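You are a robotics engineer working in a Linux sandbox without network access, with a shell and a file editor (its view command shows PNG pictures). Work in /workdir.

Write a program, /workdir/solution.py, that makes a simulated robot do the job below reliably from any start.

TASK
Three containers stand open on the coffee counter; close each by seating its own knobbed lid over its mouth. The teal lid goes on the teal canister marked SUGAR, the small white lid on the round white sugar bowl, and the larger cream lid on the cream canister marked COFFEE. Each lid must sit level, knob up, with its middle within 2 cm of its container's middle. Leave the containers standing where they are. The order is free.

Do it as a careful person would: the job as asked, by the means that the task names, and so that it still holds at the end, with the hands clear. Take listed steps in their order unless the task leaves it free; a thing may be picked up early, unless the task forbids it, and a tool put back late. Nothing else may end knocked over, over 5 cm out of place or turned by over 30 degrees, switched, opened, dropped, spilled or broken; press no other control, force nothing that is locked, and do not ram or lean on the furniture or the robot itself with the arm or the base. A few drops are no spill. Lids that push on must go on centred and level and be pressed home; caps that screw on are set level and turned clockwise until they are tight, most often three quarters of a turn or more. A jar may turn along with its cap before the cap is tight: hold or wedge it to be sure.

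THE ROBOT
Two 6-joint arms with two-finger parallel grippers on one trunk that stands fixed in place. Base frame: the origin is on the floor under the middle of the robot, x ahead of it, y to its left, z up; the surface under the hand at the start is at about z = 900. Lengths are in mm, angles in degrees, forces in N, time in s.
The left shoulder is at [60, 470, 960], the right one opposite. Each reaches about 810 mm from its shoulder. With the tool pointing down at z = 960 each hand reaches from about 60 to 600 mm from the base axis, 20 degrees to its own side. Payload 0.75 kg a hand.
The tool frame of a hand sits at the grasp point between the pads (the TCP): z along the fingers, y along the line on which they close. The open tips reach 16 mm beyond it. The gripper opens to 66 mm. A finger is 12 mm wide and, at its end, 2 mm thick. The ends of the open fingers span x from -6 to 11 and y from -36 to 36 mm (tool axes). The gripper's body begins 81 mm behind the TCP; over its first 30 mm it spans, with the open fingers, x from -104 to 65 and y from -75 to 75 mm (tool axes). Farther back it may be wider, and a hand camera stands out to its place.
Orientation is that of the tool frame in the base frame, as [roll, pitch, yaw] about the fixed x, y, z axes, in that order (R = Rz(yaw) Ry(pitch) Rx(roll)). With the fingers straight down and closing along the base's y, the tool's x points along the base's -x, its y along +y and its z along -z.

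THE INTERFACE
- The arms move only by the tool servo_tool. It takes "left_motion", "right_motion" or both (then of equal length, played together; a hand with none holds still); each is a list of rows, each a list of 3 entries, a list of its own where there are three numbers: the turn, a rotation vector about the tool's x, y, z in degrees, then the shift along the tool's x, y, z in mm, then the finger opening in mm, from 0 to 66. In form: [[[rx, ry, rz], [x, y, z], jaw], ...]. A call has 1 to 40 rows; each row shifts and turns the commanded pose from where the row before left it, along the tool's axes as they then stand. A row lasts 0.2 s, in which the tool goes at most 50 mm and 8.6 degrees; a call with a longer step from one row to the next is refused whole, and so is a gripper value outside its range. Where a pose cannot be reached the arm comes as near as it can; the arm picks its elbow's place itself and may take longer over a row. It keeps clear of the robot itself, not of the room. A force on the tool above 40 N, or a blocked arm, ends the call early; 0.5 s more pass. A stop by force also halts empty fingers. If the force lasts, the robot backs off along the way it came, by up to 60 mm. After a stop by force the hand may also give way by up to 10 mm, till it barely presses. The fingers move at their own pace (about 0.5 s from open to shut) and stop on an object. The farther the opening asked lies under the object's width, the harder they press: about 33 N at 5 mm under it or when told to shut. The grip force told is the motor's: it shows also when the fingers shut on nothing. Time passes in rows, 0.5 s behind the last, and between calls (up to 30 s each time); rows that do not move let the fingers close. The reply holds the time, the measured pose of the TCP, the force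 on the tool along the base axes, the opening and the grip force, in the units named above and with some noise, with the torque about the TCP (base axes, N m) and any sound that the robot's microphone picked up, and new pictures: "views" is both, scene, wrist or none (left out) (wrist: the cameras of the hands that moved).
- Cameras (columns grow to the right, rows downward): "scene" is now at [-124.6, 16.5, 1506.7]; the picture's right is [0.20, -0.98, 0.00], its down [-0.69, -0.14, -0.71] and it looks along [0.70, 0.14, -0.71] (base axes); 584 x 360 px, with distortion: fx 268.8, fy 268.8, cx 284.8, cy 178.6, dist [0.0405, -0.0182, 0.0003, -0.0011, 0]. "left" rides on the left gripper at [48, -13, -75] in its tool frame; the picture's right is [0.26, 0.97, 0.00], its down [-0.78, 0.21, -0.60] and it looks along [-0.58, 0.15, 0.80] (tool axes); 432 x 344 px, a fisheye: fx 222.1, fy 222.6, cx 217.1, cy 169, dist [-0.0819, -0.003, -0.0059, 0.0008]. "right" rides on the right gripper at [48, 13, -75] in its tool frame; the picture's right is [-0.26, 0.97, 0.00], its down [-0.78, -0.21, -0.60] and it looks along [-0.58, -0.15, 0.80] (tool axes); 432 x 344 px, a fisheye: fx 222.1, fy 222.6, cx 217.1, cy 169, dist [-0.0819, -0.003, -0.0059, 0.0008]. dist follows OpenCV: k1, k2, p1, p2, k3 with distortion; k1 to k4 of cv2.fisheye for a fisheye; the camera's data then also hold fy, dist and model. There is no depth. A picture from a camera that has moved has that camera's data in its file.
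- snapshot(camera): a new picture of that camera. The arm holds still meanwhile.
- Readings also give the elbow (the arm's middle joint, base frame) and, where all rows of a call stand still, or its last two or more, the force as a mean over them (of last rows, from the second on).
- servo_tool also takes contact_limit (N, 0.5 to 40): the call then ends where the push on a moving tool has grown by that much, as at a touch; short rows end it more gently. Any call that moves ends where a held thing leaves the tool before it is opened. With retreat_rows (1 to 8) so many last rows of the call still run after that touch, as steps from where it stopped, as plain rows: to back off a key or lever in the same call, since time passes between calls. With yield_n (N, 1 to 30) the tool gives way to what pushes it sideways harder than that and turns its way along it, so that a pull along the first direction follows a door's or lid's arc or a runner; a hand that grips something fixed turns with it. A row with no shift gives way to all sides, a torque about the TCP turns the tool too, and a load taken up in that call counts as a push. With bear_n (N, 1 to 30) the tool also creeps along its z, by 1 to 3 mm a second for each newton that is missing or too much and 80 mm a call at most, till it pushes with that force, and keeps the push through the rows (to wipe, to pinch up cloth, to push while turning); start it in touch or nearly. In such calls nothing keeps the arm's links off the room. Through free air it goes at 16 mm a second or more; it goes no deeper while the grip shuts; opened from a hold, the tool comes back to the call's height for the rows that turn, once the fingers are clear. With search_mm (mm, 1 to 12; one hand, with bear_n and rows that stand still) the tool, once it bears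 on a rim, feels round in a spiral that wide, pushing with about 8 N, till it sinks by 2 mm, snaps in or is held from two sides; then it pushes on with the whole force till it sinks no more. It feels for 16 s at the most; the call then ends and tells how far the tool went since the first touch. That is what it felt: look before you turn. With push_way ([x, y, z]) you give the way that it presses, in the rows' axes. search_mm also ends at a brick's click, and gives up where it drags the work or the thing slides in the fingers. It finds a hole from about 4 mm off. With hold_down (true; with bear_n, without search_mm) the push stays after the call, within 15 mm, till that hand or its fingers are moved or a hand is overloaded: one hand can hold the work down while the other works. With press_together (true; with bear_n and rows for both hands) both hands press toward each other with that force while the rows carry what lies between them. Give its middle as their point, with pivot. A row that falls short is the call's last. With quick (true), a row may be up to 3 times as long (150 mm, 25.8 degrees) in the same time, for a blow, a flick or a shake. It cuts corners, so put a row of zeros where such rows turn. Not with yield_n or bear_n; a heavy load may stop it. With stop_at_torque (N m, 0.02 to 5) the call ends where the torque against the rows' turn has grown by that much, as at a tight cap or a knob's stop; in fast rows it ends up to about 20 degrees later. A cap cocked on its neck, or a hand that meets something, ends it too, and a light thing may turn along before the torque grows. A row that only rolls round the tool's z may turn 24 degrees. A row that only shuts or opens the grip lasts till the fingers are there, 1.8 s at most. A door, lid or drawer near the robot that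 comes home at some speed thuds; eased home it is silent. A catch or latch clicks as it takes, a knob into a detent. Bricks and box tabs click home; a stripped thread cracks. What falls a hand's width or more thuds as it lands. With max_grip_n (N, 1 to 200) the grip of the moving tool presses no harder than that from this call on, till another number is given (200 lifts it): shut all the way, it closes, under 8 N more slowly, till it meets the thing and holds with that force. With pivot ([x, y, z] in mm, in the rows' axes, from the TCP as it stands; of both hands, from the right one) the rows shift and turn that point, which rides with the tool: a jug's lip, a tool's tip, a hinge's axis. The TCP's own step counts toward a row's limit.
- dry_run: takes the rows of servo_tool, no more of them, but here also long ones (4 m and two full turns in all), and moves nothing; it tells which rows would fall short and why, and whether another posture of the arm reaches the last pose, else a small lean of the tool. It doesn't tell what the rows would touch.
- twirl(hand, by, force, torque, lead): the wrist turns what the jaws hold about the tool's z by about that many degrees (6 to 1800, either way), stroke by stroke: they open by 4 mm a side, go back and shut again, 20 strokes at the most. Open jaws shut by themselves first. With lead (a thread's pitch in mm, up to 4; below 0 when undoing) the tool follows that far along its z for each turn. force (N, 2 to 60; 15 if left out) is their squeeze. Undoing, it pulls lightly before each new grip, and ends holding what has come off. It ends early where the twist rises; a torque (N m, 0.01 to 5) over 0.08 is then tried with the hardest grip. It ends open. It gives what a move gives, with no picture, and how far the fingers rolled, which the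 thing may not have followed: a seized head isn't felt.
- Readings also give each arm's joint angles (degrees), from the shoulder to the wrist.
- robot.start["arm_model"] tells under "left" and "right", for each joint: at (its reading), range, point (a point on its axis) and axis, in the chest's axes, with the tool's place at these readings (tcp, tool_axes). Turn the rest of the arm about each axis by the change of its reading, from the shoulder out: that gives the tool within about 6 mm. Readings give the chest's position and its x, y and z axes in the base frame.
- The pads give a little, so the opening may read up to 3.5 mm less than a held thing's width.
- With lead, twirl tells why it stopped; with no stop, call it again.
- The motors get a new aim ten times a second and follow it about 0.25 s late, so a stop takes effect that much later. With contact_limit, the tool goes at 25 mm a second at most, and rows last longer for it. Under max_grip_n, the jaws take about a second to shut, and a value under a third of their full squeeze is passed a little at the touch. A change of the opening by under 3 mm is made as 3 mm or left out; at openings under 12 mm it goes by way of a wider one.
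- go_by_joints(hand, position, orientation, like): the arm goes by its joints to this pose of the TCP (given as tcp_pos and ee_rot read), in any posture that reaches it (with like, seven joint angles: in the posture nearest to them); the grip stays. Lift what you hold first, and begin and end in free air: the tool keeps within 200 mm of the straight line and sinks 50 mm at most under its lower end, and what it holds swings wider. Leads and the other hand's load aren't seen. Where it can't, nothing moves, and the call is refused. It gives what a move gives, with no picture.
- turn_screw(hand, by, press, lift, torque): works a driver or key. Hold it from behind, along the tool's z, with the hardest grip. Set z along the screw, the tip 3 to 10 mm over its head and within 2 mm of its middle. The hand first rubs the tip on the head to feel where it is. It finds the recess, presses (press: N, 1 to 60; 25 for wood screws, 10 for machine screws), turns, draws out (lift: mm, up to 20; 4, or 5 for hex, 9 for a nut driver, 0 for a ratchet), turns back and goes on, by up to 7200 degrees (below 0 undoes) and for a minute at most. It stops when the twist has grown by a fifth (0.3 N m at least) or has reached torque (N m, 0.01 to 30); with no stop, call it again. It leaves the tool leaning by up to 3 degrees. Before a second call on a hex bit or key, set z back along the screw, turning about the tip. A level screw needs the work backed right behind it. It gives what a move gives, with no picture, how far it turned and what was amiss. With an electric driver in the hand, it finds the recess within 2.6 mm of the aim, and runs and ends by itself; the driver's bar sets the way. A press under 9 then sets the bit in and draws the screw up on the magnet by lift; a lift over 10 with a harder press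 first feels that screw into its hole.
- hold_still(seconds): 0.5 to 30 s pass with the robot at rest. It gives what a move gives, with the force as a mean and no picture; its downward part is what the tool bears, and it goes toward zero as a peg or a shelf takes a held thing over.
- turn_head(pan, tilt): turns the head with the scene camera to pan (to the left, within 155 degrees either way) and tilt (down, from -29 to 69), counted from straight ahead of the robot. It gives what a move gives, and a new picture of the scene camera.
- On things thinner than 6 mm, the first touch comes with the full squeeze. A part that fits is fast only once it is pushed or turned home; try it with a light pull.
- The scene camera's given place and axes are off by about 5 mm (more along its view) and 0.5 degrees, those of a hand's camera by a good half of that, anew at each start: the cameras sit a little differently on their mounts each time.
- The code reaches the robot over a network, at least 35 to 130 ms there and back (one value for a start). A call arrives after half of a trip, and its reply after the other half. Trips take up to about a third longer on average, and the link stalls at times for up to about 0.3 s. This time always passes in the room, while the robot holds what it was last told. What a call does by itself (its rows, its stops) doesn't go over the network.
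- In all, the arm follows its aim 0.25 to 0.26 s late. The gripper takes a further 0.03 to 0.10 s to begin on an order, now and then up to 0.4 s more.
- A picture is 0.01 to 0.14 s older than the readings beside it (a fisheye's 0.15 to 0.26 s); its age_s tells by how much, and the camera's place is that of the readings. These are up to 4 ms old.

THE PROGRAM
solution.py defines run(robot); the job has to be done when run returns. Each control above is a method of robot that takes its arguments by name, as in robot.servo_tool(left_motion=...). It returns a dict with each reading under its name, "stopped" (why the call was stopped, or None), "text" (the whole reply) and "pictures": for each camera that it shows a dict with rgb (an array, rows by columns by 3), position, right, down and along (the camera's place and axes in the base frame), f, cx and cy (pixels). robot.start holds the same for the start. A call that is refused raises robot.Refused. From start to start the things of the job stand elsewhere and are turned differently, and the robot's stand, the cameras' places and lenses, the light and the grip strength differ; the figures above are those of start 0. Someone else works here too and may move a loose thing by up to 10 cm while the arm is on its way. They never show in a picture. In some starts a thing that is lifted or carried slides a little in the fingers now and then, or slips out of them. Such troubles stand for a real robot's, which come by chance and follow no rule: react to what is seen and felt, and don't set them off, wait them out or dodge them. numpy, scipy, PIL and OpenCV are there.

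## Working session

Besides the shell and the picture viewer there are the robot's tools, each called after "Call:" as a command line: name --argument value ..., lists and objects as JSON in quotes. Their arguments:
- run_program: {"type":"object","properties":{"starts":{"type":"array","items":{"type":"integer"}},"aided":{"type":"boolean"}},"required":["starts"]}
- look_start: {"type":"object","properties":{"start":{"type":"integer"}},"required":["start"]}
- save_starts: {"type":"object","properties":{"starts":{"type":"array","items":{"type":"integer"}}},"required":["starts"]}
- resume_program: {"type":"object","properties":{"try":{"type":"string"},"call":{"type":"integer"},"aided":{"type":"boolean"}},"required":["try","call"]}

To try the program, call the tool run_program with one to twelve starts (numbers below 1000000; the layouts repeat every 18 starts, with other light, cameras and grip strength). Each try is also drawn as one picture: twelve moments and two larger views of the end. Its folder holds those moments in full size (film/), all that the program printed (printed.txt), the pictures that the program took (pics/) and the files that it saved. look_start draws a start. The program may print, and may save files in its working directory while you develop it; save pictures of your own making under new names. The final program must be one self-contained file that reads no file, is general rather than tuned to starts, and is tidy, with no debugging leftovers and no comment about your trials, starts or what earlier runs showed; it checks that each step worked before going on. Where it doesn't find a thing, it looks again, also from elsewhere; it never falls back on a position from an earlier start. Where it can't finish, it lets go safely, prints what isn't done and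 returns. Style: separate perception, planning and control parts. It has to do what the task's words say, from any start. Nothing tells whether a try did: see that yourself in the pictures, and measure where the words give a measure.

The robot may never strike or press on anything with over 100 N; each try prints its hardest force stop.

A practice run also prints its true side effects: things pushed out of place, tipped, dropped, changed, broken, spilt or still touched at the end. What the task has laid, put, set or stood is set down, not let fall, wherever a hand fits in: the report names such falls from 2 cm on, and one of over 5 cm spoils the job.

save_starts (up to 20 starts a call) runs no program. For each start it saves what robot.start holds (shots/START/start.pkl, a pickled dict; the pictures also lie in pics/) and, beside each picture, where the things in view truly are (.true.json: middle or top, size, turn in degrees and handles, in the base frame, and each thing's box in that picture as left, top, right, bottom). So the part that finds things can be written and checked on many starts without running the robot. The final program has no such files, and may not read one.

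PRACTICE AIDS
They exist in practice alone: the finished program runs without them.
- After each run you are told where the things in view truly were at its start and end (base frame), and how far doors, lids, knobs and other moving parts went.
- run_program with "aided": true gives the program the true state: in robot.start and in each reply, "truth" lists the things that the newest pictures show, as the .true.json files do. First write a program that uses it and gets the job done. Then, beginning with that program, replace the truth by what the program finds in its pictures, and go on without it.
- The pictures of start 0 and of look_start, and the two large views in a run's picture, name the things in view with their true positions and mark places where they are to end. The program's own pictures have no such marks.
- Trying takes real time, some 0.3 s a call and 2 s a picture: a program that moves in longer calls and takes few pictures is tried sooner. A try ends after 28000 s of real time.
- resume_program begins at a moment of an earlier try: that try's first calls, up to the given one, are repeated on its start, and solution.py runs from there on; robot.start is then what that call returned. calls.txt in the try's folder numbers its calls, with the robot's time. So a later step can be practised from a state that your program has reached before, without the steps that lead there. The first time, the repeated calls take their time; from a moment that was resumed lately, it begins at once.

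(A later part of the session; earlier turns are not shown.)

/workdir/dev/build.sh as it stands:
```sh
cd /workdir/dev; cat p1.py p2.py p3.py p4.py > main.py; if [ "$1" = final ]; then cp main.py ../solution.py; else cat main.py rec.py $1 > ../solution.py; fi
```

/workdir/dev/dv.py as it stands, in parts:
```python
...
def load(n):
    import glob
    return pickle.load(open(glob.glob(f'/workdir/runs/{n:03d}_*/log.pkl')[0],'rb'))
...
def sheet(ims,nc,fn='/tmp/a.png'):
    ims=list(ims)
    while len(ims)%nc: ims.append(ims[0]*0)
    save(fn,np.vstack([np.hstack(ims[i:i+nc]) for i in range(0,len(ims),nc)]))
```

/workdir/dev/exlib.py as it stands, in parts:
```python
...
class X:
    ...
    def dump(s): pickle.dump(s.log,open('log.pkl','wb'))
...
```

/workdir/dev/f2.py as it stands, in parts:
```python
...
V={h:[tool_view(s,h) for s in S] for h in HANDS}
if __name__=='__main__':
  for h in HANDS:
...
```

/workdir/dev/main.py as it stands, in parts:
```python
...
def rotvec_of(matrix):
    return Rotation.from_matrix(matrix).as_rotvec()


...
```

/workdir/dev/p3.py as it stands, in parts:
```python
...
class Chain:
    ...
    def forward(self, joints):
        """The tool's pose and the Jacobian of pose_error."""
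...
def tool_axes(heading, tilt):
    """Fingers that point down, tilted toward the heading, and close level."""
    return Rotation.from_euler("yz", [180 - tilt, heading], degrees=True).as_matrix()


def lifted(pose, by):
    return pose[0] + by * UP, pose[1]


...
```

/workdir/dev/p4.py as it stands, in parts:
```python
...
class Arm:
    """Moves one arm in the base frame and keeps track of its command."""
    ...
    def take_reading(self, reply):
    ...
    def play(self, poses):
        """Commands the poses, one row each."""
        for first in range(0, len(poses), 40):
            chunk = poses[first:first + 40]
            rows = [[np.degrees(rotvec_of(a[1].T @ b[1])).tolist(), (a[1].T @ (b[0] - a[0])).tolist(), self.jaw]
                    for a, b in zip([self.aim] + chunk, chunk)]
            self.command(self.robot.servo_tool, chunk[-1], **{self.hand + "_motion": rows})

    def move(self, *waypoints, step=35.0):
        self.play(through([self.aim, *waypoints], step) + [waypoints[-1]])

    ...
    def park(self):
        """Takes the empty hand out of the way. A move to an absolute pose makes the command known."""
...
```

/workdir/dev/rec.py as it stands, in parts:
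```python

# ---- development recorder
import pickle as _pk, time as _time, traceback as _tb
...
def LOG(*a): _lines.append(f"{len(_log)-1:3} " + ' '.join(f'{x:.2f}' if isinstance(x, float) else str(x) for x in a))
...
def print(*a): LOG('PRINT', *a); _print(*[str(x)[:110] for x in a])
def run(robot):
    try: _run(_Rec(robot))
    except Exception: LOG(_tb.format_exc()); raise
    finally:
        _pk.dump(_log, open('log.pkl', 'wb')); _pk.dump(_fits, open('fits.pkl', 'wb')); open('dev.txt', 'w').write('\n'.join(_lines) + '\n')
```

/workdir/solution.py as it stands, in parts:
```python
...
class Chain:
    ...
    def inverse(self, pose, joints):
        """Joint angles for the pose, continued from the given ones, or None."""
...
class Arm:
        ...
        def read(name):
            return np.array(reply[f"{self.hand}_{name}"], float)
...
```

Call:
run_program --starts '[1,8,17]' --aided true

```text
start 1: the program ran to its end; ended at 255 s after 170 calls; force stops 0; side effects: none; picture: runs/007_start1/film.png
truly, at the start (base frame, mm): lid middle [370.0, 250.0, 922.0], turned -90.0 degrees; canister middle [564.0, 130.0, 945.0], turned 5.0 degrees; sugar bowl lid middle [334.0, 51.0, 918.0], turned 53.0 degrees; sugar bowl middle [465.0, -14.0, 932.0], turned -147.0 degrees; lid middle [370.0, -250.0, 922.0], turned -90.0 degrees; canister middle [502.0, -152.0, 945.0], turned 174.0 degrees; milk jug middle [565.0, 287.0, 955.0], turned -118.0 degrees
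truly, at the end (base frame, mm): lid middle [566.0, 132.0, 998.0], turned -92.0 degrees; canister middle [566.0, 132.0, 945.0], turned 6.0 degrees; sugar bowl lid middle [465.0, -15.0, 976.0], turned 57.0 degrees; sugar bowl middle [465.0, -14.0, 932.0], turned -147.0 degrees; lid middle [502.0, -155.0, 998.0], turned -89.0 degrees; canister middle [502.0, -155.0, 945.0], turned 174.0 degrees; blue latte cup middle [576.0, 434.0, 932.0], turned 110.0 degrees; milk jug middle [565.0, 287.0, 955.0], turned -118.0 degrees; dose dial middle [693.0, 431.0, 1176.0], turned to 60.0 degrees (shut 0.0, open 60.0); grind button middle [696.0, 474.0, 1168.0], slid to -0.0 (shut 0.0, open 2.0); power button middle [702.0, 474.0, 1192.0], slid to -0.0 (shut 0.0, open 2.0); program button middle [699.0, 386.0, 1180.0], slid to -0.0 (shut 0.0, open 2.0); one-cup button middle [699.0, 355.0, 1180.0], slid to -0.0 (shut 0.0, open 2.0); bar cloth middle [618.0, -303.0, 901.0], its own corners [[539.0, -218.0, 901.0], [534.0, -377.0, 901.0], [693.0, -384.0, 903.0], [698.0, -225.0, 901.0]], 100% lying open; top coffee cabinet drawer middle [505.0, 350.0, 771.0], slid to 0.0 (shut 0.0, open 475.0); two-cup button middle [699.0, 324.0, 1180.0], slid to -0.0 (shut 0.0, open 2.0)
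truly, parts that move: dose dial turns from 0 (shut) to 60 (open) degrees: 60 at the start, 60 to 60 on the way, 60 at the end; grind button slides from 0 (shut) to 2 (open) mm: -0 at the start, -0 to -0 on the way, -0 at the end; power button slides from 0 (shut) to 2 (open) mm: -0 at the start, -0 to -0 on the way, -0 at the end; program button slides from 0 (shut) to 2 (open) mm: -0 at the start, -0 to -0 on the way, -0 at the end; one-cup button slides from 0 (shut) to 2 (open) mm: -0 at the start, -0 to -0 on the way, -0 at the end; top coffee cabinet drawer slides from 0 (shut) to 475 (open) mm: 0 at the start, 0 to 0 on the way, 0 at the end; two-cup button slides from 0 (shut) to 2 (open) mm: -0 at the start, -0 to -0 on the way, -0 at the end; steam wand turns from 0 (shut) to 45 (open) degrees: -0 at the start, -0 to -0 on the way, -0 at the end

start 8: the program ran to its end; ended at 364 s after 229 calls; force stops 0; side effects: none; picture: runs/007_start8/film.png
truly, at the start (base frame, mm): lid middle [420.0, 300.0, 922.0], turned -90.0 degrees; canister middle [466.0, 135.0, 945.0], turned -172.0 degrees; sugar bowl lid middle [433.0, 12.0, 918.0], turned -22.0 degrees; sugar bowl middle [624.0, 117.0, 932.0], turned -78.0 degrees; lid middle [420.0, -200.0, 922.0], turned -90.0 degrees; canister middle [593.0, -12.0, 945.0], turned 14.0 degrees
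truly, at the end (base frame, mm): lid middle [467.0, 137.0, 998.0], turned -105.0 degrees; canister middle [467.0, 137.0, 945.0], turned -172.0 degrees; sugar bowl lid middle [430.0, 14.0, 918.0], turned -14.0 degrees; sugar bowl middle [624.0, 117.0, 932.0], turned -78.0 degrees; lid middle [593.0, -12.0, 998.0], turned -99.0 degrees; canister middle [593.0, -12.0, 945.0], turned 14.0 degrees; blue latte cup middle [626.0, 484.0, 932.0], turned 110.0 degrees; milk jug middle [615.0, 337.0, 955.0], turned -118.0 degrees; top coffee cabinet drawer middle [555.0, 400.0, 771.0], slid to 0.0 (shut 0.0, open 475.0)
truly, parts that move: top coffee cabinet drawer slides from 0 (shut) to 475 (open) mm: 0 at the start, 0 to 0 on the way, 0 at the end; steam wand turns from 0 (shut) to 45 (open) degrees: -0 at the start, -0 to -0 on the way, -0 at the end; two-cup button slides from 0 (shut) to 2 (open) mm: -0 at the start, -0 to -0 on the way, -0 at the end; steam dial turns from 0 (shut) to 60 (open) degrees: 0 at the start, 0 to 0 on the way, 0 at the end; one-cup button slides from 0 (shut) to 2 (open) mm: -0 at the start, -0 to -0 on the way, -0 at the end; program button slides from 0 (shut) to 2 (open) mm: -0 at the start, -0 to -0 on the way, -0 at the end; dose dial turns from 0 (shut) to 60 (open) degrees: 60 at the start, 60 to 60 on the way, 60 at the end; right cupboard door turns from 0 (shut) to 108 (open) degrees: 0 at the start, 0 to 0 on the way, 0 at the end
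sugar bowl: the fingers do not get round the knob
sugar bowl: stopped in row 6 (left hand): the held thing left the tool; the commanded pose is now the measured
sugar bowl: stopped in row 7 (left hand): the held thing left the tool; the commanded pose is now the measured

start 17: the program ran to its end; ended at 405 s after 269 calls; force stops 0; side effects: none; picture: runs/007_start17/film.png
truly, at the start (base frame, mm): lid middle [320.0, 200.0, 922.0], turned -90.0 degrees; canister middle [440.0, 69.0, 945.0], turned 169.0 degrees; sugar bowl lid middle [259.0, -50.0, 918.0], turned 149.0 degrees; sugar bowl middle [558.0, -29.0, 932.0], turned 94.0 degrees; lid middle [320.0, -300.0, 922.0], turned -90.0 degrees; canister middle [407.0, -119.0, 945.0], turned 118.0 degrees; milk jug middle [515.0, 237.0, 955.0], turned -118.0 degrees; steam wand middle [657.0, 254.0, 1097.0], turned to -0.0 degrees (shut 0.0, open 45.0); blue latte cup middle [526.0, 384.0, 932.0], turned 110.0 degrees; two-cup button middle [649.0, 274.0, 1180.0], slid to -0.0 (shut 0.0, open 2.0); one-cup button middle [649.0, 305.0, 1180.0], slid to -0.0 (shut 0.0, open 2.0); top coffee cabinet drawer middle [455.0, 300.0, 771.0], slid to 0.0 (shut 0.0, open 475.0); bar cloth middle [568.0, -353.0, 901.0], its own corners [[489.0, -268.0, 901.0], [484.0, -427.0, 901.0], [643.0, -434.0, 903.0], [648.0, -275.0, 901.0]], 100% lying open; program button middle [649.0, 336.0, 1180.0], slid to -0.0 (shut 0.0, open 2.0)
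truly, at the end (base frame, mm): lid middle [442.0, 69.0, 998.0], turned -90.0 degrees; canister middle [442.0, 69.0, 945.0], turned 169.0 degrees; sugar bowl lid middle [560.0, -29.0, 976.0], turned 133.0 degrees; sugar bowl middle [560.0, -28.0, 932.0], turned 95.0 degrees; lid middle [410.0, -120.0, 998.0], turned -72.0 degrees; canister middle [410.0, -120.0, 945.0], turned 118.0 degrees; blue latte cup middle [526.0, 384.0, 932.0], turned 110.0 degrees; grind button middle [646.0, 424.0, 1168.0], slid to -0.0 (shut 0.0, open 2.0); milk jug middle [515.0, 237.0, 955.0], turned -118.0 degrees; dose dial middle [643.0, 381.0, 1176.0], turned to 60.0 degrees (shut 0.0, open 60.0); power button middle [652.0, 424.0, 1192.0], slid to -0.0 (shut 0.0, open 2.0); bar cloth middle [568.0, -353.0, 901.0], its own corners [[489.0, -268.0, 901.0], [484.0, -427.0, 901.0], [643.0, -434.0, 903.0], [648.0, -275.0, 901.0]], 100% lying open; program button middle [649.0, 336.0, 1180.0], slid to -0.0 (shut 0.0, open 2.0); one-cup button middle [649.0, 305.0, 1180.0], slid to -0.0 (shut 0.0, open 2.0); portafilter middle [635.0, 336.0, 1104.0], turned -104.0 degrees; two-cup button middle [649.0, 274.0, 1180.0], slid to -0.0 (shut 0.0, open 2.0)
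truly, parts that move: steam wand turns from 0 (shut) to 45 (open) degrees: -0 at the start, -0 to -0 on the way, -0 at the end; two-cup button slides from 0 (shut) to 2 (open) mm: -0 at the start, -0 to -0 on the way, -0 at the end; one-cup button slides from 0 (shut) to 2 (open) mm: -0 at the start, -0 to -0 on the way, -0 at the end; top coffee cabinet drawer slides from 0 (shut) to 475 (open) mm: 0 at the start, 0 to 0 on the way, 0 at the end; program button slides from 0 (shut) to 2 (open) mm: -0 at the start, -0 to -0 on the way, -0 at the end; grind button slides from 0 (shut) to 2 (open) mm: -0 at the start, -0 to -0 on the way, -0 at the end; dose dial turns from 0 (shut) to 60 (open) degrees: 60 at the start, 60 to 60 on the way, 60 at the end; power button slides from 0 (shut) to 2 (open) mm: -0 at the start, -0 to -0 on the way, -0 at the end
sugar bowl: the fingers do not get round the knob
sugar bowl: the white lid does not sit right
sugar bowl: no hand can take the white lid to the sugar bowl
```

```bash
cd /workdir/runs; sed 's/ 0\.[0-9]s//; s/  */ /g; s/locate //' 007_start8/dev.txt | awk '/plan cream/{exit} {print}' | cut -c1-190; echo ------; sed 's/ 0\.[0-9]s//; s/  */ /g; s/locate //' 007_start17/dev.txt | awk '/plan cream/{exit} {print}' | cut -c1-190
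```

```text
 0 mount [ 1.1 1.7 -0.2]
 0 mount [-4. 0.5 2.9]
 5 found SUGAR canister [466. 136.] 0.92; teal lid [420. 301.] 0.88; COFFEE canister [590. -12.] 0.87; sugar bowl [623. 117.] 0.79; white lid [432. 14.] 0.74; cream lid [ 413. -197.] 0.61
 5 found milk jug [618. 345.] 0.73
 5 plan white lid ('left', 48, 6.6, [45, -15]) t 11.50
 7 sugar bowl [631.4 118.5 895.1] d [ 8.8 1.8 -4.9] ax [-4.3 -3.6] 0.75 true [624.0, 117.0, 932.0] 0
 14 sugar bowl [628.9 115.8 899. ] d [ 0.6 -0.1 3.3] ax [-4.4 -3.6] 0.76 true [624.0, 117.0, 932.0] 0
 21 sugar bowl [628.6 114.9 899.3] d [ 0.7 -0.1 0.5] ax [-4.4 -3.5] 0.74 true [624.0, 117.0, 932.0] 0
 23 white lid [434.7 -3.6 907.1] d [ 2.7 -18.6 7.7] ax [-2.2 -1.7] 0.80 true [433.0, 12.0, 918.0] 0
 29 white lid [431.8 -1.4 906.2] d [-1.7 3.2 0.2] ax [-2.8 -1.9] 0.84 true [433.0, 12.0, 918.0] 0
 33 white lid [430. -1. 904.9] d [-0.7 1.1 -0.3] ax [-2.5 -2. ] 0.72 true [433.0, 12.0, 918.0] 0
 37 white lid [430.2 -0.8 905.2] d [0.1 0.1 0.2] ax [-2.7 -1.9] 0.75 true [433.0, 12.0, 918.0] 0
 41 white lid [430.1 -1.2 905.6] d [-0. -0.4 0.4] ax [-2.5 -2. ] 0.74 true [433.0, 12.0, 918.0] 0
 45 white lid [430.2 -0.9 905.1] d [ 0.1 0.3 -0.5] ax [-2.6 -2. ] 0.75 true [433.0, 12.0, 918.0] 0
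 45 trouble the fingers do not get round the knob
 45 PRINT sugar bowl: the fingers do not get round the knob
 47 found SUGAR canister [466. 136.] 0.94; teal lid [420. 301.] 0.89; COFFEE canister [590. -12.] 0.86; sugar bowl [622. 117.] 0.79; white lid [433. 13.] 0.75; cream lid [ 414. -200.] 0.62
 47 found milk jug [618. 345.] 0.72
 47 plan white lid ('left', 42, 6.6, [45, -15]) t 78.60
 49 sugar bowl [634.7 117.4 894. ] d [ 4.8 9.7 -7.4] ax [-4.2 -5. ] 0.73 true [624.0, 117.0, 932.0] 0
 55 sugar bowl [630.7 116. 899.8] d [-0.6 2.8 4.8] ax [-3.1 -4. ] 0.67 true [624.0, 117.0, 932.0] 0
 62 sugar bowl [629.8 115.5 898.9] d [-0.2 0.4 -0.8] ax [-4.1 -3.4] 0.80 true [624.0, 117.0, 932.0] 0
 64 white lid [435.8 -1.4 906.6] d [ 1.8 -16.6 7.6] ax [-2.5 -1.7] 0.81 true [433.0, 12.0, 918.0] 0
 70 white lid [434. -0.4 907. ] d [-0.3 2. 1.6] ax [-3.2 -1.4] 0.83 true [433.0, 12.0, 918.0] 0
 74 white lid [431. 1.4 902.7] d [-1.7 2.4 -3.1] ax [-2.6 -1.8] 0.81 true [433.0, 12.0, 918.0] 0
 78 white lid [431.7 0.5 904.6] d [ 0.5 -1. 1.9] ax [-2.9 -1.8] 0.83 true [433.0, 12.0, 918.0] 0
 82 white lid [431.5 0.5 904.5] d [-0.1 0. -0.2] ax [-2.8 -1.8] 0.78 true [433.0, 12.0, 918.0] 0
 84 white lid [432.1 0.9 904.7] d [0.5 0.3 0.2] ax [-2.9 -1.8] 0.82 true [433.0, 12.0, 918.0] 0
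 86 white lid [432.6 -2.5 905. ] d [-0.6 0.7 -1.6] ax [-2.4 -1. ] 0.67 true [434.0, 9.0, 918.0] 1 | knob [4.8 0.7 9.9] gap 18.6
 87 STOP stopped in row 6 (left hand): the held thing left the tool; the commanded pose is now the measured one
 87 trouble stopped in row 6 (left hand): the held thing left the tool; the commanded pose is now the measured one
 90 PRINT sugar bowl: stopped in row 6 (left hand): the held thing left the tool; the commanded pose is now the measured one
 93 found SUGAR canister [466. 136.] 0.93; teal lid [420. 301.] 0.88; COFFEE canister [590. -12.] 0.86; sugar bowl [623. 117.] 0.80; white lid [432. 15.] 0.73; cream lid [ 414. -200.] 0.63
 93 found milk jug [618. 345.] 0.72
------
 0 mount [-1.1 -7.5 -0.2]
 0 mount [-1.5 1.1 -3.3]
 5 found SUGAR canister [454. 71.] 0.91; teal lid [332. 203.] 0.88; COFFEE canister [ 420. -118.] 0.87; white lid [271. -49.] 0.84; sugar bowl [575. -28.] 0.74; cream lid [ 330. -298.] 0.72
 5 found milk jug [532. 247.] 0.68
 5 plan white lid ('right', 42, 3.0, [-15, 0]) t 11.20
 7 sugar bowl [559.7 -40. 887.5] d [-15.7 -11.7 -12.5] ax [0.9 4.2] 0.79 true [558.0, -29.0, 932.0] 0
 14 sugar bowl [560.5 -37.9 890.2] d [ 0. -1.4 0.4] ax [1.2 4. ] 0.80 true [558.0, -29.0, 932.0] 0
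 21 sugar bowl [560.4 -37. 891. ] d [-0.6 -0.9 0.1] ax [1.3 3.9] 0.73 true [558.0, -29.0, 932.0] 0
 23 white lid [273.7 -59.8 892. ] d [16.7 -1.1 4.7] ax [-0.9 3.1] 0.81 true [259.0, -50.0, 918.0] 0
 28 white lid [271.9 -57.4 894.4] d [-1. -0.1 1.6] ax [-1.6 3. ] 0.83 true [259.0, -50.0, 918.0] 0
 32 white lid [270.5 -58.5 894.4] d [-0.9 -1.9 -0.4] ax [-1.5 3.6] 0.83 true [259.0, -50.0, 918.0] 0
 36 white lid [270.4 -58.1 894.5] d [-0. 0.2 0.3] ax [-1.5 3.6] 0.77 true [259.0, -50.0, 918.0] 0
 40 white lid [270.6 -58. 894.2] d [ 0.2 0. -0.3] ax [-1.5 3.6] 0.76 true [259.0, -50.0, 918.0] 0
 44 white lid [270.1 -58.3 894.5] d [-0.4 -0.3 0.3] ax [-1.4 3.6] 0.80 true [259.0, -50.0, 918.0] 0
 44 trouble the fingers do not get round the knob
 44 PRINT sugar bowl: the fingers do not get round the knob
 46 found SUGAR canister [454. 71.] 0.94; teal lid [332. 203.] 0.89; COFFEE canister [ 420. -118.] 0.88; white lid [271. -49.] 0.83; sugar bowl [575. -28.] 0.73; cream lid [ 330. -298.] 0.71
 46 found milk jug [532. 247.] 0.66
 46 plan white lid ('right', 42, 3.0, [-15, 0]) t 78.60
 48 sugar bowl [561.1 -38.4 887.4] d [-4.4 2.6 -1.9] ax [0.6 4. ] 0.81 true [558.0, -29.0, 932.0] 0
 55 sugar bowl [560.6 -38. 890. ] d [-0.9 -2.6 0.2] ax [1.2 4.1] 0.80 true [558.0, -29.0, 932.0] 0
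 62 sugar bowl [560.5 -37.2 891.2] d [-0.5 -0.5 0.4] ax [1.3 4. ] 0.75 true [558.0, -29.0, 932.0] 0
 64 white lid [274.2 -59.3 891.9] d [17.2 -0.5 4.4] ax [-0.8 4.1] 0.83 true [259.0, -50.0, 918.0] 0
 69 white lid [271.1 -58.8 893.4] d [-2.5 -2.7 0.1] ax [-1.3 3.3] 0.83 true [259.0, -50.0, 918.0] 0
 73 white lid [271.6 -57.5 894.6] d [1. 0.1 0.9] ax [-0.9 4.6] 0.65 true [259.0, -50.0, 918.0] 0
 77 white lid [270.4 -58.2 894.5] d [-1.2 -0.9 -0.1] ax [-1.5 3.5] 0.75 true [259.0, -50.0, 918.0] 0
 81 white lid [270.7 -58.2 893.7] d [ 0.3 -0. -0.6] ax [-1.4 3.7] 0.81 true [259.0, -50.0, 918.0] 0
 85 white lid [270.6 -57.9 894.3] d [-0.1 0.4 0.4] ax [-1.6 3.5] 0.74 true [259.0, -50.0, 918.0] 0
 87 white lid [271.8 -57.6 895.7] d [-0. -0.6 -0.7] ax [-0.9 2.5] 0.77 true [260.0, -50.0, 919.0] 1 | knob [ 2.3 -1. 7.8] gap 18.4
 89 white lid [267.8 -60.6 987.6] d [-0.5 -0. -0.1] ax [2. 6.5] 0.85 true [261.0, -51.0, 1012.0] 4 | knob [ 2.8 -0.5 7.6] gap 18.4
 91 white lid [559.1 -34.6 959.1] d [ 0.3 0.1 -0. ] ax [2.6 4.8] 0.80 true [556.0, -29.0, 984.0] 2 | knob [ 2.5 -0.8 7.8] gap 18.4
 92 moved False 25 [ 3.6 -0.3 0. ] 0.76
105 white lid [562.3 -31.8 956.6] d [ 0.6 1. -0. ] ax [0.2 2.3] 0.86 true [559.0, -27.0, 982.0] 2 | knob [ 2.6 -0.7 7.7] gap 18.3
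112 white lid [562. -32.7 958.8] d [ 0. 0. -0.] ax [1.6 4.2] 0.87 true [559.0, -28.0, 984.0] 1 | knob [ 2.6 -0.8 7.7] gap 18.3
113 down [ 0.5 0.4 12.3] [-2.2 -1.4 38.2] [26.7 24.2 4.5]
114 white lid [562.1 -32.3 956.6] d [-0.1 0. 0. ] ax [1.3 4. ] 0.86 true [559.0, -27.0, 982.0] 0 | knob [ 2.6 -0.7 7.7] gap 18.3
114 proud 6.60 0.08 [0.3 0.8 6.6] False
126 white lid [564.5 -31.6 957.4] d [0.7 0.6 0. ] ax [0.2 2.8] 0.87 true [561.0, -27.0, 983.0] 1 | knob [ 2.6 -0.8 7.6] gap 18.3
133 white lid [564.7 -32.3 962.2] d [0.7 0.6 0. ] ax [-0. 2.7] 0.84 true [561.0, -28.0, 987.0] 2 | knob [ 2.7 -0.8 7.5] gap 18.3
140 white lid [563.1 -32. 957.5] d [-0. 0. 0.] ax [1.8 4.1] 0.76 true [561.0, -27.0, 982.0] 1 | knob [ 2.7 -0.9 7.5] gap 18.3
141 down [0.3 0.7 7.3] [-1.5 -1. 33.9] [28.3 25.1 8.5]
142 white lid [564.1 -31.9 951.7] d [-0.4 0. 0.1] ax [1.2 3.8] 0.75 true [561.0, -26.0, 976.0] 0 | knob [ 2.9 -0.7 7.2] gap 18.3
142 proud 1.80 0.23 [2.3 1.2 1.7] False
147 white lid [565.7 -30.6 954.2] d [3.9 2.4 4.2] ax [1.2 3.8] 0.80 true [560.0, -29.0, 976.0] 0
147 after (array([3.9, 2.4, 4.2]), 0.20988138783846605)
147 PRINT sugar bowl: the white lid does not sit right
149 found SUGAR canister [454. 71.] 0.92; teal lid [332. 203.] 0.89; COFFEE canister [ 420. -118.] 0.87; white lid [653. -27.] 0.71; cream lid [ 330. -298.] 0.71; sugar bowl [520. 245.] 0.50
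149 found 
```

```bash
cd /workdir/dev && sed -i "s/_pk.dump(_fits, open('fits.pkl', 'wb'));/_pk.dump(_fits, open('fits.pkl', 'wb')); _pk.dump(_aims, open('aims.pkl', 'wb'));/" rec.py && cat > rp.py <<'E'
import pickle,numpy as np
np.set_printoptions(precision=2,suppress=True,linewidth=200)
def replay(d):
    G={}; exec(open(f'../runs/{d}/solution.py').read().split('# ---- development')[0],G); G['LOG']=G['print']=lambda *a:0
    l=pickle.load(open(f'../runs/{d}/log.pkl','rb'))
    class R:
        start=l[0][1]; Refused=KeyError; i=0
        def __getattr__(s,n):
            def f(**k): R.i+=1; assert l[R.i][0]==n; return l[R.i][1]
            return f
    D=[]; A=G['Arm']; op=A.command; ol=A.led
    def led(s,p): s.tgt=p; return ol(s,p)
    def command(s,*a,**k):
        op(s,*a,**k); q0=s.chain.inverse(s.pose,s.joints); q1=s.chain.inverse(s.aim,s.joints); t=getattr(s,'tgt',None); s.tgt=None
        D.append(dict(i=R.i,hand=s.hand,q=np.degrees(s.joints),qp=np.degrees(q0),qa=None if q1 is None else np.degrees(q1),qt=t and np.degrees(s.chain.inverse(t,s.joints)),pose=s.pose,aim=s.aim,tgt=t,force=s.force))
    A.command=command; A.led=led; G['run'](R()); pickle.dump(D,open(f'/tmp/{d}.pkl','wb')); return D
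if __name__=='__main__':
    for d in ('007_start17','007_start8','007_start1'): replay(d)
E
python3 rp.py; python3 - <<'E'
from rp import *
D=pickle.load(open('/tmp/007_start17.pkl','rb'))
for d in D:
    if d['i']<14 or 24<d['i']<36 or 89<d['i']<114: print(d['i'],d['q'],'lead',d['qa']-d['qp'],'err',d['tgt'] and (d['qt']-d['qp']).round(1),d['tgt'] and (d['tgt'][0]-d['pose'][0]).round(1),d['force'].round())
E
```

```text
1 [ -2.1 -35.2 110.4   1.6  85.5  -1.7] lead [ 2.17 -0.68  0.   -1.69 -0.07  1.8 ] err None None [ 9. -1.  9.]
2 [ -0.4 -35.2 110.4   0.4  85.5  -0.3] lead [ 0.49 -0.67 -0.01 -0.4  -0.02  0.3 ] err None None [6. 2. 7.]
3 [ -1.2 -35.2 110.5   1.2  85.5  -1. ] lead [ 1.24 -0.64 -0.05 -1.21 -0.13  0.98] err None None [7. 2. 7.]
4 [ -0.4 -35.2 110.5   0.3  85.5  -0.4] lead [ 0.45 -0.62 -0.06 -0.35 -0.12  0.45] err None None [ 6. -2.  7.]
6 [40.5 26.6 61.1 -0.1 51.   0.1] lead [ 0.12 -0.59  0.23  0.07 -0.34 -0.11] err None None [4. 3. 8.]
8 [41.8 34.3 59.2 -1.5 45.6  1.8] lead [-0.13 -0.27 -0.9   0.55 -0.43 -0.47] err [-0.2 -0.5 -0.4  0.7 -0.  -0.6] [ 1.3 -0.2  9.5] [-14. -13.  -2.]
9 [41.6 34.4 58.7 -0.3 45.2  0.8] lead [-0.11 -1.49 -0.89 -0.09 -0.01  0.08] err [ 0.  -0.6  0.2 -0.7  0.3  0.5] [-0.4 -2.3  5.2] [-9. -7. -5.]
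10 [41.6 34.3 59.  -0.8 45.3  1.2] lead [-0.04 -2.09 -0.16 -0.23  0.39  0.3 ] err [ 0.  -0.6 -0.2 -0.1  0.2  0.2] [-0.4 -0.1  7.7] [15. 14.  4.]
11 [41.6 34.3 58.5 -0.9 46.3  1.4] lead [ 0.13 -2.59 -0.4  -0.27 -0.4   0.32] err [ 0.  -0.6  0.4 -0.  -0.9  0. ] [0.4 0.4 6.1] [ 1.  1. -6.]
12 [41.7 34.3 58.5 -1.1 45.9  1.4] lead [ 0.09 -3.12  0.07 -0.13 -0.76  0.33] err [-0.  -0.6  0.3  0.1 -0.4  0.1] [-0.3 -0.1  5.4] [11. 10. -1.]
13 [41.7 33.7 58.6 -0.7 45.2  1.4] lead [ 0.03 -2.94  0.09 -0.12 -0.45  0.15] err [-0.1  0.1  0.2 -0.2  0.3 -0.1] [ 0.  -1.5 -2.9] [23. 20.  3.]
25 [ 70.1   0.8 120.6 -39.3  23.4  53.4] lead [ 0.11 -1.14 -1.01  0.72  0.2  -0.81] err [-0.  -0.3  0.3  0.7  0.  -0.8] [-1.3 -1.7 -0.7] [ 0. -4. -4.]
26 [ 70.1   0.8 121.  -37.8  23.6  52. ] lead [ 0.04 -1.38  0.07 -0.07 -0.01 -0.11] err [-0.  -0.2 -0.2 -0.8 -0.2  0.7] [1.4 1.3 3.3] [ 4. 10. -3.]
27 [ 70.    0.8 121.  -38.3  23.3  52.3] lead [-0.03 -1.57 -0.58 -0.36 -0.18  0.37] err [ 0.1 -0.2 -0.1 -0.2  0.   0.2] [-0.1  0.9  2.8] [ 2.  4. -3.]
29 [ 69.2   5.3 119.2 -41.5  21.   55.3] lead [-0.24  0.12 -0.86 -0.31 -0.37  0.29] err [-0.1 -0.1 -0.3 -0.2 -0.2  0.2] [1.6 2.  3.6] [ -5. -12.   2.]
30 [ 68.9   5.3 118.4 -40.6  20.9  54.3] lead [-0.03 -1.06 -0.34 -1.44 -0.52  1.49] err [ 0.2 -0.2  0.6 -1.1 -0.1  1.2] [-1.7 -1.6 -1.6] [-4. -6. -4.]
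31 [ 69.    5.3 119.  -42.1  20.6  56.1] lead [ 0.18 -1.27  0.22 -1.04 -0.23  0.83] err [ 0.1 -0.2 -0.   0.4  0.3 -0.7] [-0.5 -0.5  0.9] [ 4. 11. -1.]
33 [ 69.1   5.3 119.7 -42.9  20.3  56.8] lead [ 0.23 -1.38  0.05 -0.94 -0.14  0.64] err [ 0.1 -0.2 -0.2  0.1  0.2 -0.2] [-0.3  0.9  2.2] [ 5. 12. -1.]
34 [ 69.2   5.3 119.7 -41.4  20.8  55.5] lead [ 0.13 -1.52 -0.65 -1.23 -0.23  0.91] err [-0.1 -0.2 -0.2 -1.3 -0.3  1. ] [2.  1.9 3.9] [ 2. -1. -8.]
35 [ 69.2   5.3 119.7 -43.2  20.6  57. ] lead [-0.21 -1.63 -0.91 -0.45 -0.38  0.13] err [-0.1 -0.2 -0.2  0.8 -0.1 -0.8] [0.1 1.3 2.4] [-0. -1. -6.]
90 [41.3 40.5 48.2 -0.3 53.6  0.9] lead [ 0.13 -0.71 -1.98 -0.43  0.8   0.3 ] err None None [13. 11.  6.]
93 [41.3 40.5 49.  -0.5 52.4  0.9] lead [ 0.2  -1.31 -0.7  -0.43  0.    0.31] err [ 0.1 -0.4 -0.8 -0.1  0.2  0.2] [ 0.8  1.4 10.3] [15. 12.  6.]
94 [41.4 40.5 48.5 -0.7 52.9  0.9] lead [ 0.21 -1.69 -1.23 -0.42 -0.08  0.48] err [ 0.  -0.5 -0.4  0.  -0.3  0.2] [1.1 1.  8.9] [-9. -9. -8.]
95 [41.4 40.5 47.4 -0.8 52.8  1.4] lead [ 0.15 -1.96 -0.85 -0.09 -0.16  0.03] err [-0.  -0.4  0.6  0.3 -0.2 -0.4] [-1.4 -0.5  0.6] [12. 10.  2.]
96 [41.4 40.5 48.8 -0.5 52.3  1.1] lead [ 0.11 -2.5  -0.56  0.06 -0.04 -0.25] err [-0.  -0.5 -0.5 -0.   0.2 -0.1] [0.7 0.2 9.2] [24. 20.  4.]
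97 [41.5 40.5 48.1 -0.8 53.   1.3] lead [-0.02 -2.86 -0.99  0.06  0.02 -0.32] err [-0.1 -0.5  0.2  0.  -0.4 -0.1] [ 1.  -0.8  5.8] [ -2.  -3. -10.]
98 [41.5 40.5 48.1 -0.7 53.1  1.3] lead [-0.26 -3.37 -0.25  0.16 -0.53 -0.48] err [-0.1 -0.5  0.2  0.1 -0.6 -0.2] [ 1.3 -0.6  5.6] [ 4.  6. -6.]
99 [41.3 39.9 49.1 -0.6 51.5  1. ] lead [-0.17 -3.2   0.12  0.12 -0.72 -0.43] err [ 0.1  0.2  0.3 -0.1 -0.2  0.1] [-0.8  0.5 -4.1] [26. 23.  4.]
100 [41.4 40.4 50.5 -0.6 50.4  0.8] lead [ 0.17 -0.03 -0.41 -0.02 -0.03  0.02] err [ 0.1 -0.3 -1.1 -0.1  0.9  0.3] [-0.   0.4  9.6] [-18. -19.  -2.]
101 [41.4 40.4 49.7 -0.5 51.7  0.8] lead [ 0.21 -1.26 -0.83 -0.25 -0.18  0.42] err [ 0.  -0.4 -0.2 -0.1 -0.4  0.3] [1.  0.9 6.8] [-0. -1.  1.]
102 [41.5 40.4 49.2 -0.9 51.3  1.4] lead [ 0.14 -1.6  -0.59  0.02 -0.25  0.06] err [-0.1 -0.4  0.4  0.3 -0.1 -0.4] [-0.6 -0.7  2.4] [7. 7. 2.]
103 [41.4 40.3 49.7 -0.6 50.9  1.4] lead [-0.13 -1.91 -0.1   0.12  0.11 -0.43] err [-0.  -0.3 -0.1  0.   0.4 -0.3] [-0.5 -0.6  3.6] [22. 21.  7.]
104 [41.3 40.3 49.6 -0.3 51.3  0.5] lead [-0.03 -2.11 -0.82 -0.23  0.24  0.18] err [ 0.1 -0.3 -0.  -0.3 -0.   0.6] [-0.   0.   3.8] [-0. -1. -5.]
106 [41.6 42.8 44.7 -1.4 56.6  1.3] lead [ 0.1  -0.3  -0.72 -0.15 -0.19  0.05] err [-0.  -0.6 -0.1  0.1 -0.4 -0.1] [0.7 0.6 8.4] [-23. -20.  -7.]
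107 [41.6 42.8 44.7 -1.2 56.2  1.3] lead [ 0.06 -1.47 -1.1   0.02  0.1  -0.04] err [-0.  -0.6 -0.2 -0.1  0.2 -0.1] [-0.2 -0.7  7.9] [-8. -8. -5.]
108 [41.6 42.8 44.  -1.2 56.8  1.3] lead [ 0.07 -2.07 -0.6  -0.32 -0.25 -0.01] err [ 0.  -0.7  0.7 -0.2 -0.6  0. ] [-0.2 -0.8  4.3] [ 4.  3. -2.]
109 [41.6 42.8 44.5 -1.3 56.4  1.3] lead [ 0.05 -2.64 -0.12 -0.41 -0.25 -0.08] err [-0.  -0.6  0.  -0.1 -0.  -0.1] [-0.1 -0.5  6.5] [24. 20.  5.]
110 [41.6 42.5 45.1 -1.6 56.   1.3] lead [ 0.01 -2.83 -0.96 -0.13  0.29 -0.22] err [-0.  -0.3 -0.6  0.3  0.4 -0.1] [0.  0.6 7.3] [23. 22.  2.]
111 [41.6 42.6 44.  -1.5 56.8  1.3] lead [ 0.   -3.15 -0.68  0.19 -0.06 -0.28] err [-0.  -0.5  0.7  0.1 -0.6 -0.1] [-0.5 -0.2  1.7] [-2. -2. -9.]
113 [41.6 42.3 45.2 -1.5 55.6  1.3] lead [ 0.01 -3.41  0.33  0.1  -0.52 -0.19] err [ 0.  -0.2  0.7 -0.1 -0.4  0.1] [-0.5 -0.4 -1.6] [27. 24.  4.]
```

```bash
cd /workdir/dev && cat > pl.py <<'E'
import cv2,numpy as np
def panel(series,xl,yl,title,w=480,h=330):
    im=np.full((h,w,3),255,'u1'); f=lambda x,y:(int(30+(x-xl[0])/(xl[1]-xl[0])*(w-40)),int(h-20-(y-yl[0])/(yl[1]-yl[0])*(h-30)))
    for y in np.linspace(*yl,7): cv2.line(im,f(xl[0],y),f(xl[1],y),(220,)*3); cv2.putText(im,f'{y:.3g}',(0,f(0,y)[1]),0,.33,(0,0,0))
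    for x in np.linspace(*xl,7): cv2.line(im,f(x,yl[0]),f(x,yl[1]),(220,)*3); cv2.putText(im,f'{x:.3g}',(f(x,0)[0]-10,h-5),0,.33,(0,0,0))
    for xs,ys,c,r in series:
        for x,y in zip(xs,ys): cv2.circle(im,f(x,y),r,c,-1 if r<3 else 1)
    cv2.putText(im,title,(40,20),0,.5,(0,0,0)); return im
E
python3 - <<'E'
from rp import *; from pl import *; from dv import sheet
ims=[]
for j,yl in ((1,(-4.5,1.5)),(2,(-2,1)),(4,(-1.5,1.5)),(3,(-1.5,1.5))):
  for d,h in (('007_start17','right'),('007_start8','left'),('007_start8','right'),('007_start1','right')):
    D=[x for x in pickle.load(open(f'/tmp/{d}.pkl','rb')) if x['hand']==h and x['qa'] is not None]
    q=np.array([x['q'] for x in D]); dq=np.diff(q,axis=0)[:,j]; L=np.array([x['qa']-x['qp'] for x in D])[1:,j]
    r=np.array([np.hypot(*(x['pose'][0]-130*x['pose'][1][:,2]-[60,470*(1 if h=='left' else -1),0])[:2]) for x in D])[1:]
    S=[(r[m],L[m],c,k) for m,c,k in ((abs(dq)<.15,(150,150,150),1),((dq>.15)&(dq<2),(255,0,0),2),((dq<-.15)&(dq>-2),(0,0,255),2),(dq>2,(255,0,0),4),(dq<-2,(0,0,255),4))]
    ims.append(panel(S,(100,700),yl,f'joint {j} {d} {h}'))
sheet(ims,4)
E
```

```text
(no output)
```

View /tmp/a.png

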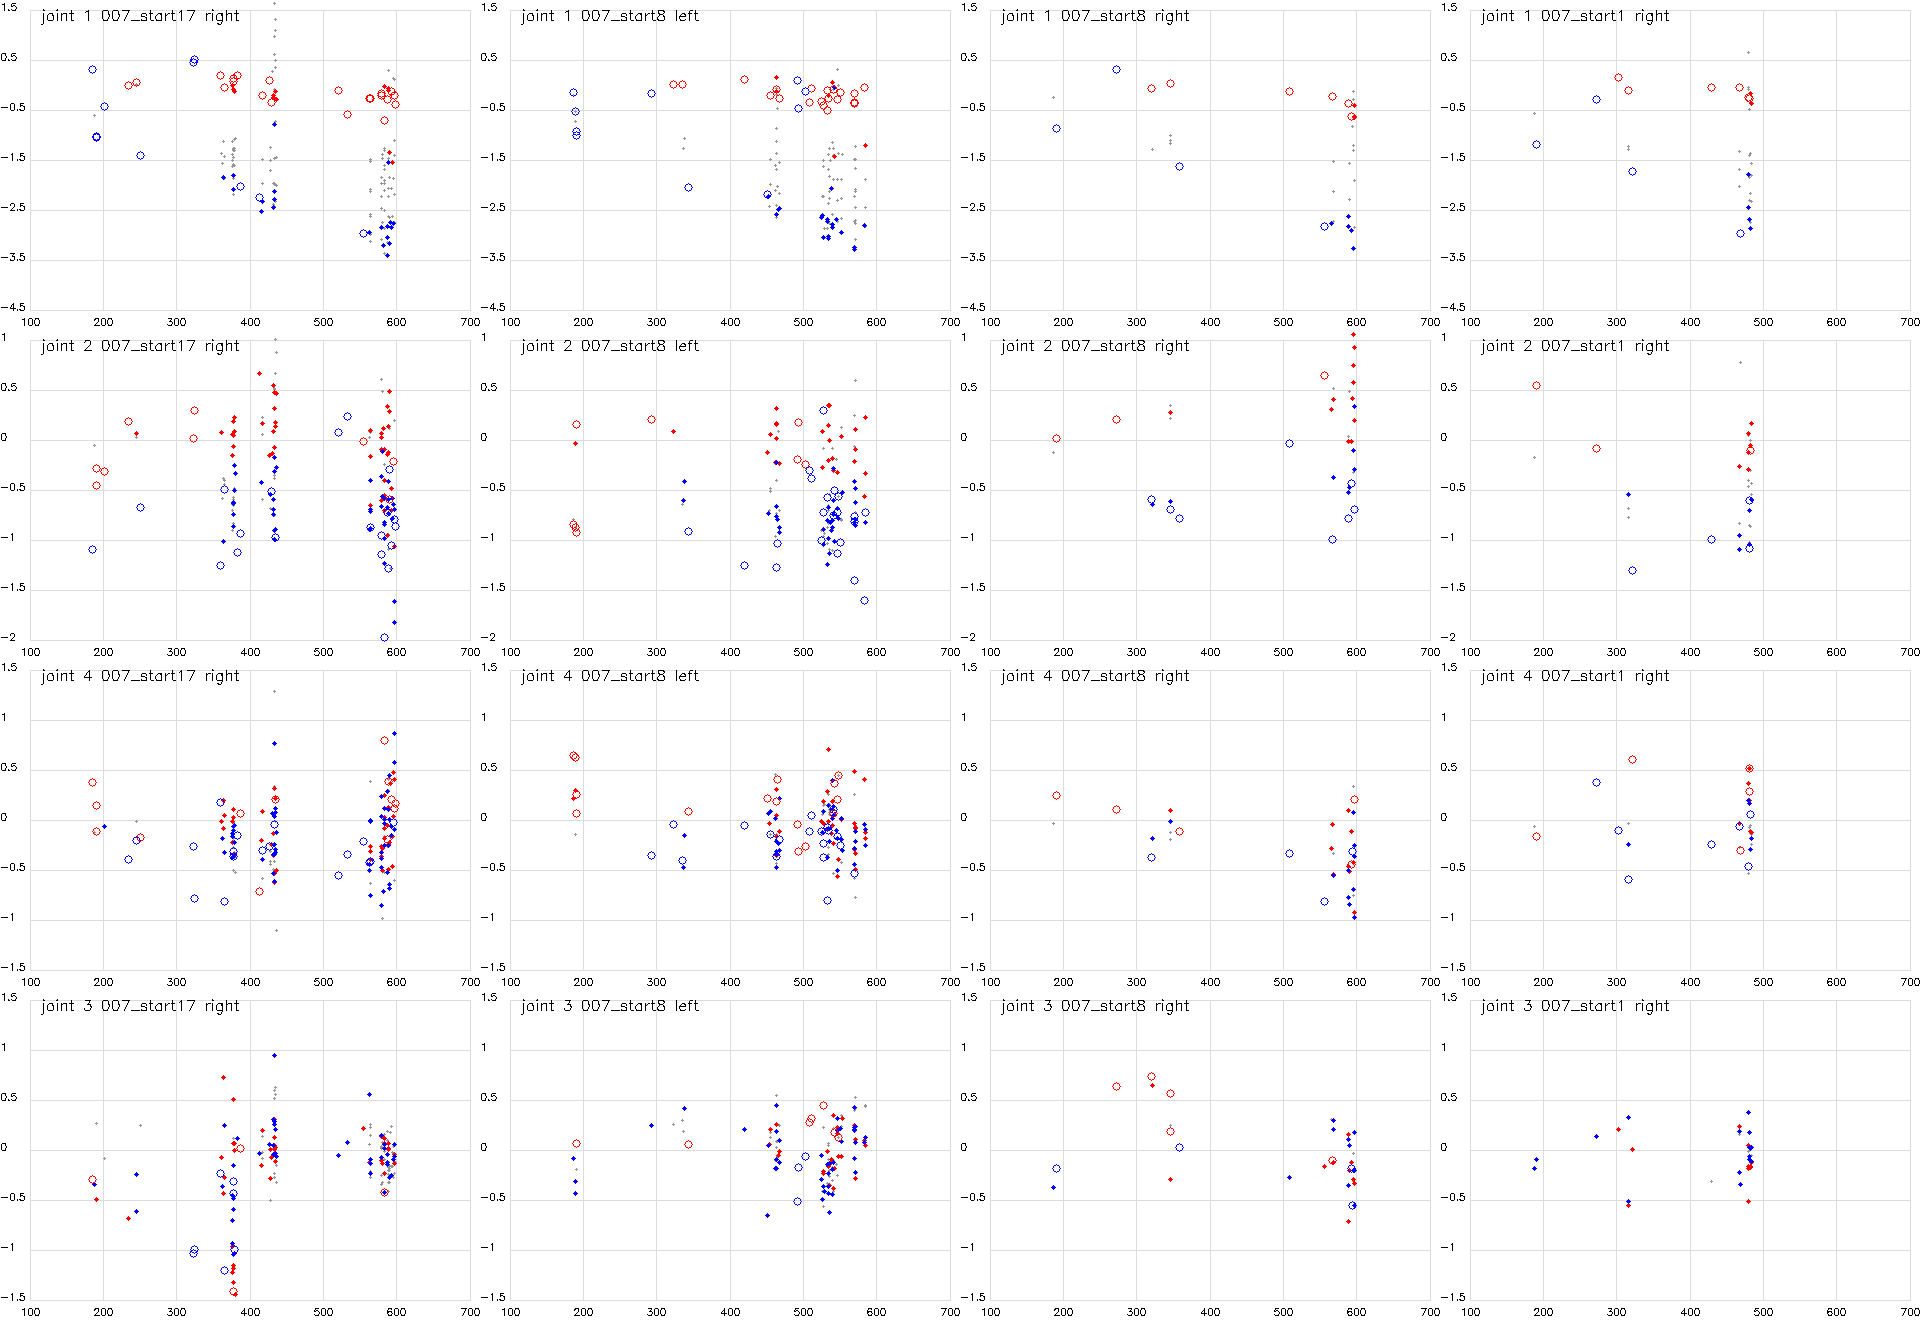

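```bash
cd /workdir/runs; grep -hE "proud|after|TEXT|moved|plan" 007_start*/dev.txt | sed 's/  */ /g; s/array//' | cut -c1-90; sed 's/  */ /g' 007_start8/dev.txt | grep -E 'down|proud' | head -22
cd ../dev; cat > x1.py <<'E'
def _run(robot):
    a=Arm(robot,'right'); a.park()
    p=(np.array([450.,-150,1080]),tool_axes(40,30)); a.move(lifted(p,30),p)
    def rep(t):
        J=a.chain.forward(a.joints)[1]; LOG(t,np.degrees(a.joints),a.pose[0]-a.aim[0],np.degrees(rotvec_of(a.aim[1].T@a.pose[1])).round(2).tolist(),a.force)
    for i in range(6): a.play([a.aim]*2); rep('still')
    for i in range(3): a.take_reading(robot.hold_still(seconds=1)); rep('hold')
    for i in range(6): a.play([lifted(a.aim,-.1)]*2); rep('0.1')
    for i in range(6): a.play([lifted(a.aim,-2)]*2); rep('2')
    for i in range(6): a.play([lifted(a.aim,-.5*k) for k in range(1,7)]); rep('6x.5')
E
sh build.sh x1.py
```

```text
 5 plan white lid ('left', 36, 0.5, [0, 0]) 0.1s t 10.90
 41 moved False 35 [0.1 0.3 0. ] 0.83
 60 proud -0.41 1.23 [ 0.7 -1.2 -0.4] False
 65 after (([-0.4, 1.5, -1.2]), 0.40343379809021623)
 67 plan cream lid ('right', 30, 0.0, [0, 0]) 0.0s t 103.00
 94 moved False 40 [-0.5 0.2 0. ] 0.81
107 TEXT heard: snap
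108 proud -0.28 0.48 [-0.5 -0.2 -0.3] True
113 after (([ 0.2, -3.5, -1. ]), 0.6311259456967725)
115 plan teal lid ('left', 36, 0.4, [0, 0]) 0.2s t 176.00
151 moved False 37 [-1.6 -0.1 0. ] 0.93
162 TEXT heard: snap
163 proud -0.45 1.73 [ 2.6 0.1 -0.4] True
168 after (([ 3.7, 3.2, -1.5]), 0.605535205116703)
 5 plan white lid ('right', 42, 3.0, [-15, 0]) 0.5s t 11.20
 46 plan white lid ('right', 42, 3.0, [-15, 0]) 0.5s t 78.60
 92 moved False 25 [ 3.6 -0.3 0. ] 0.76
114 proud 6.60 0.08 [0.3 0.8 6.6] False
142 proud 1.80 0.23 [2.3 1.2 1.7] False
147 after (([3.9, 2.4, 4.2]), 0.20988138783846605)
149 plan cream lid ('right', 30, 0.0, [0, 0]) 0.0s t 227.10
175 moved False 48 [-0.6 0.1 0. ] 0.85
201 proud 1.62 1.68 [-0.1 2.3 1.5] False
206 TEXT heard: snap
211 after (([ 1.9, -3.3, -1.6]), 0.7224040370743016)
213 plan teal lid ('left', 30, 0.0, [0, 0]) 0.0s t 320.20
243 moved False 41 [-0.9 -0.4 0. ] 0.93
260 TEXT heard: snap
261 proud -0.54 0.20 [ 2.1 -0.7 -0.5] True
266 after (([ 2.1, 0.1, -1. ]), 0.36966807664823215)
268 plan white lid None 0.6s t 401.90
 5 plan white lid ('left', 48, 6.6, [45, -15]) 0.6s t 11.50
 47 plan white lid ('left', 42, 6.6, [45, -15]) 0.6s t 78.60
 93 plan cream lid ('right', 60, 4.1, [15, 0]) 0.6s t 150.60
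126 moved False 37 [-0.9 0.2 0. ] 0.84
136 TEXT heard: snap
137 proud 0.40 0.27 [1.4 0.3 0.3] True
142 after (([ 1.9, -0.3, -2. ]), 0.665764390121584)
144 plan teal lid ('left', 30, 0.0, [0, 0]) 0.0s t 231.70
172 moved False 36 [-0.8 -0.7 0. ] 0.91
185 TEXT heard: snap
186 proud -0.27 0.38 [ 0.1 -1.1 -0.3] True
191 after (([ 2.1, 2.6, -0.4]), 0.5116749939719278)
193 plan white lid ('left', 48, 7.4, [45, -15]) 0.6s t 301.50
135 down [ 1. 0.5 12.7] [-3.4 0.4 8.3] [2.2 2.3 3.2]
136 down [0.4 0.3 5.9] [-3.8 0.1 11.1] [19.4 15.2 8.7]
137 proud 0.40 0.27 [1.4 0.3 0.3] True
183 down [-0.9 -0.1 14.5] [0.1 1.6 9.9] [ 8.4 -6.8 6.1]
184 down [-0.4 0.6 10. ] [0.5 1. 7.8] [ 5.5 -7.1 6.4]
185 down [ 0.9 -0.3 5.8] [-0.8 -0.9 -3. ] [-3.6 4. 7.7]
186 proud -0.27 0.38 [ 0.1 -1.1 -0.3] True
```

Call:
run_program --starts '[8]' --aided true

```text
start 8: the program ran to its end; ended at 42 s after 30 calls; force stops 0; side effects: none; picture: runs/008_start8/film.png
truly, at the start (base frame, mm): lid middle [420.0, 300.0, 922.0], turned -90.0 degrees; canister middle [466.0, 135.0, 945.0], turned -172.0 degrees; sugar bowl lid middle [433.0, 12.0, 918.0], turned -22.0 degrees; sugar bowl middle [624.0, 117.0, 932.0], turned -78.0 degrees; lid middle [420.0, -200.0, 922.0], turned -90.0 degrees; canister middle [593.0, -12.0, 945.0], turned 14.0 degrees
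truly, at the end (base frame, mm): lid middle [420.0, 300.0, 922.0], turned -90.0 degrees; canister middle [466.0, 135.0, 945.0], turned -172.0 degrees; sugar bowl lid middle [433.0, 12.0, 918.0], turned -22.0 degrees; sugar bowl middle [624.0, 117.0, 932.0], turned -78.0 degrees; lid middle [420.0, -200.0, 922.0], turned -90.0 degrees; canister middle [593.0, -12.0, 945.0], turned 14.0 degrees; bar cloth middle [668.0, -253.0, 901.0], its own corners [[589.0, -168.0, 901.0], [584.0, -327.0, 901.0], [743.0, -334.0, 903.0], [748.0, -175.0, 901.0]], 100% lying open; saucer middle [850.0, -220.0, 910.0], turned -90.0 degrees
```

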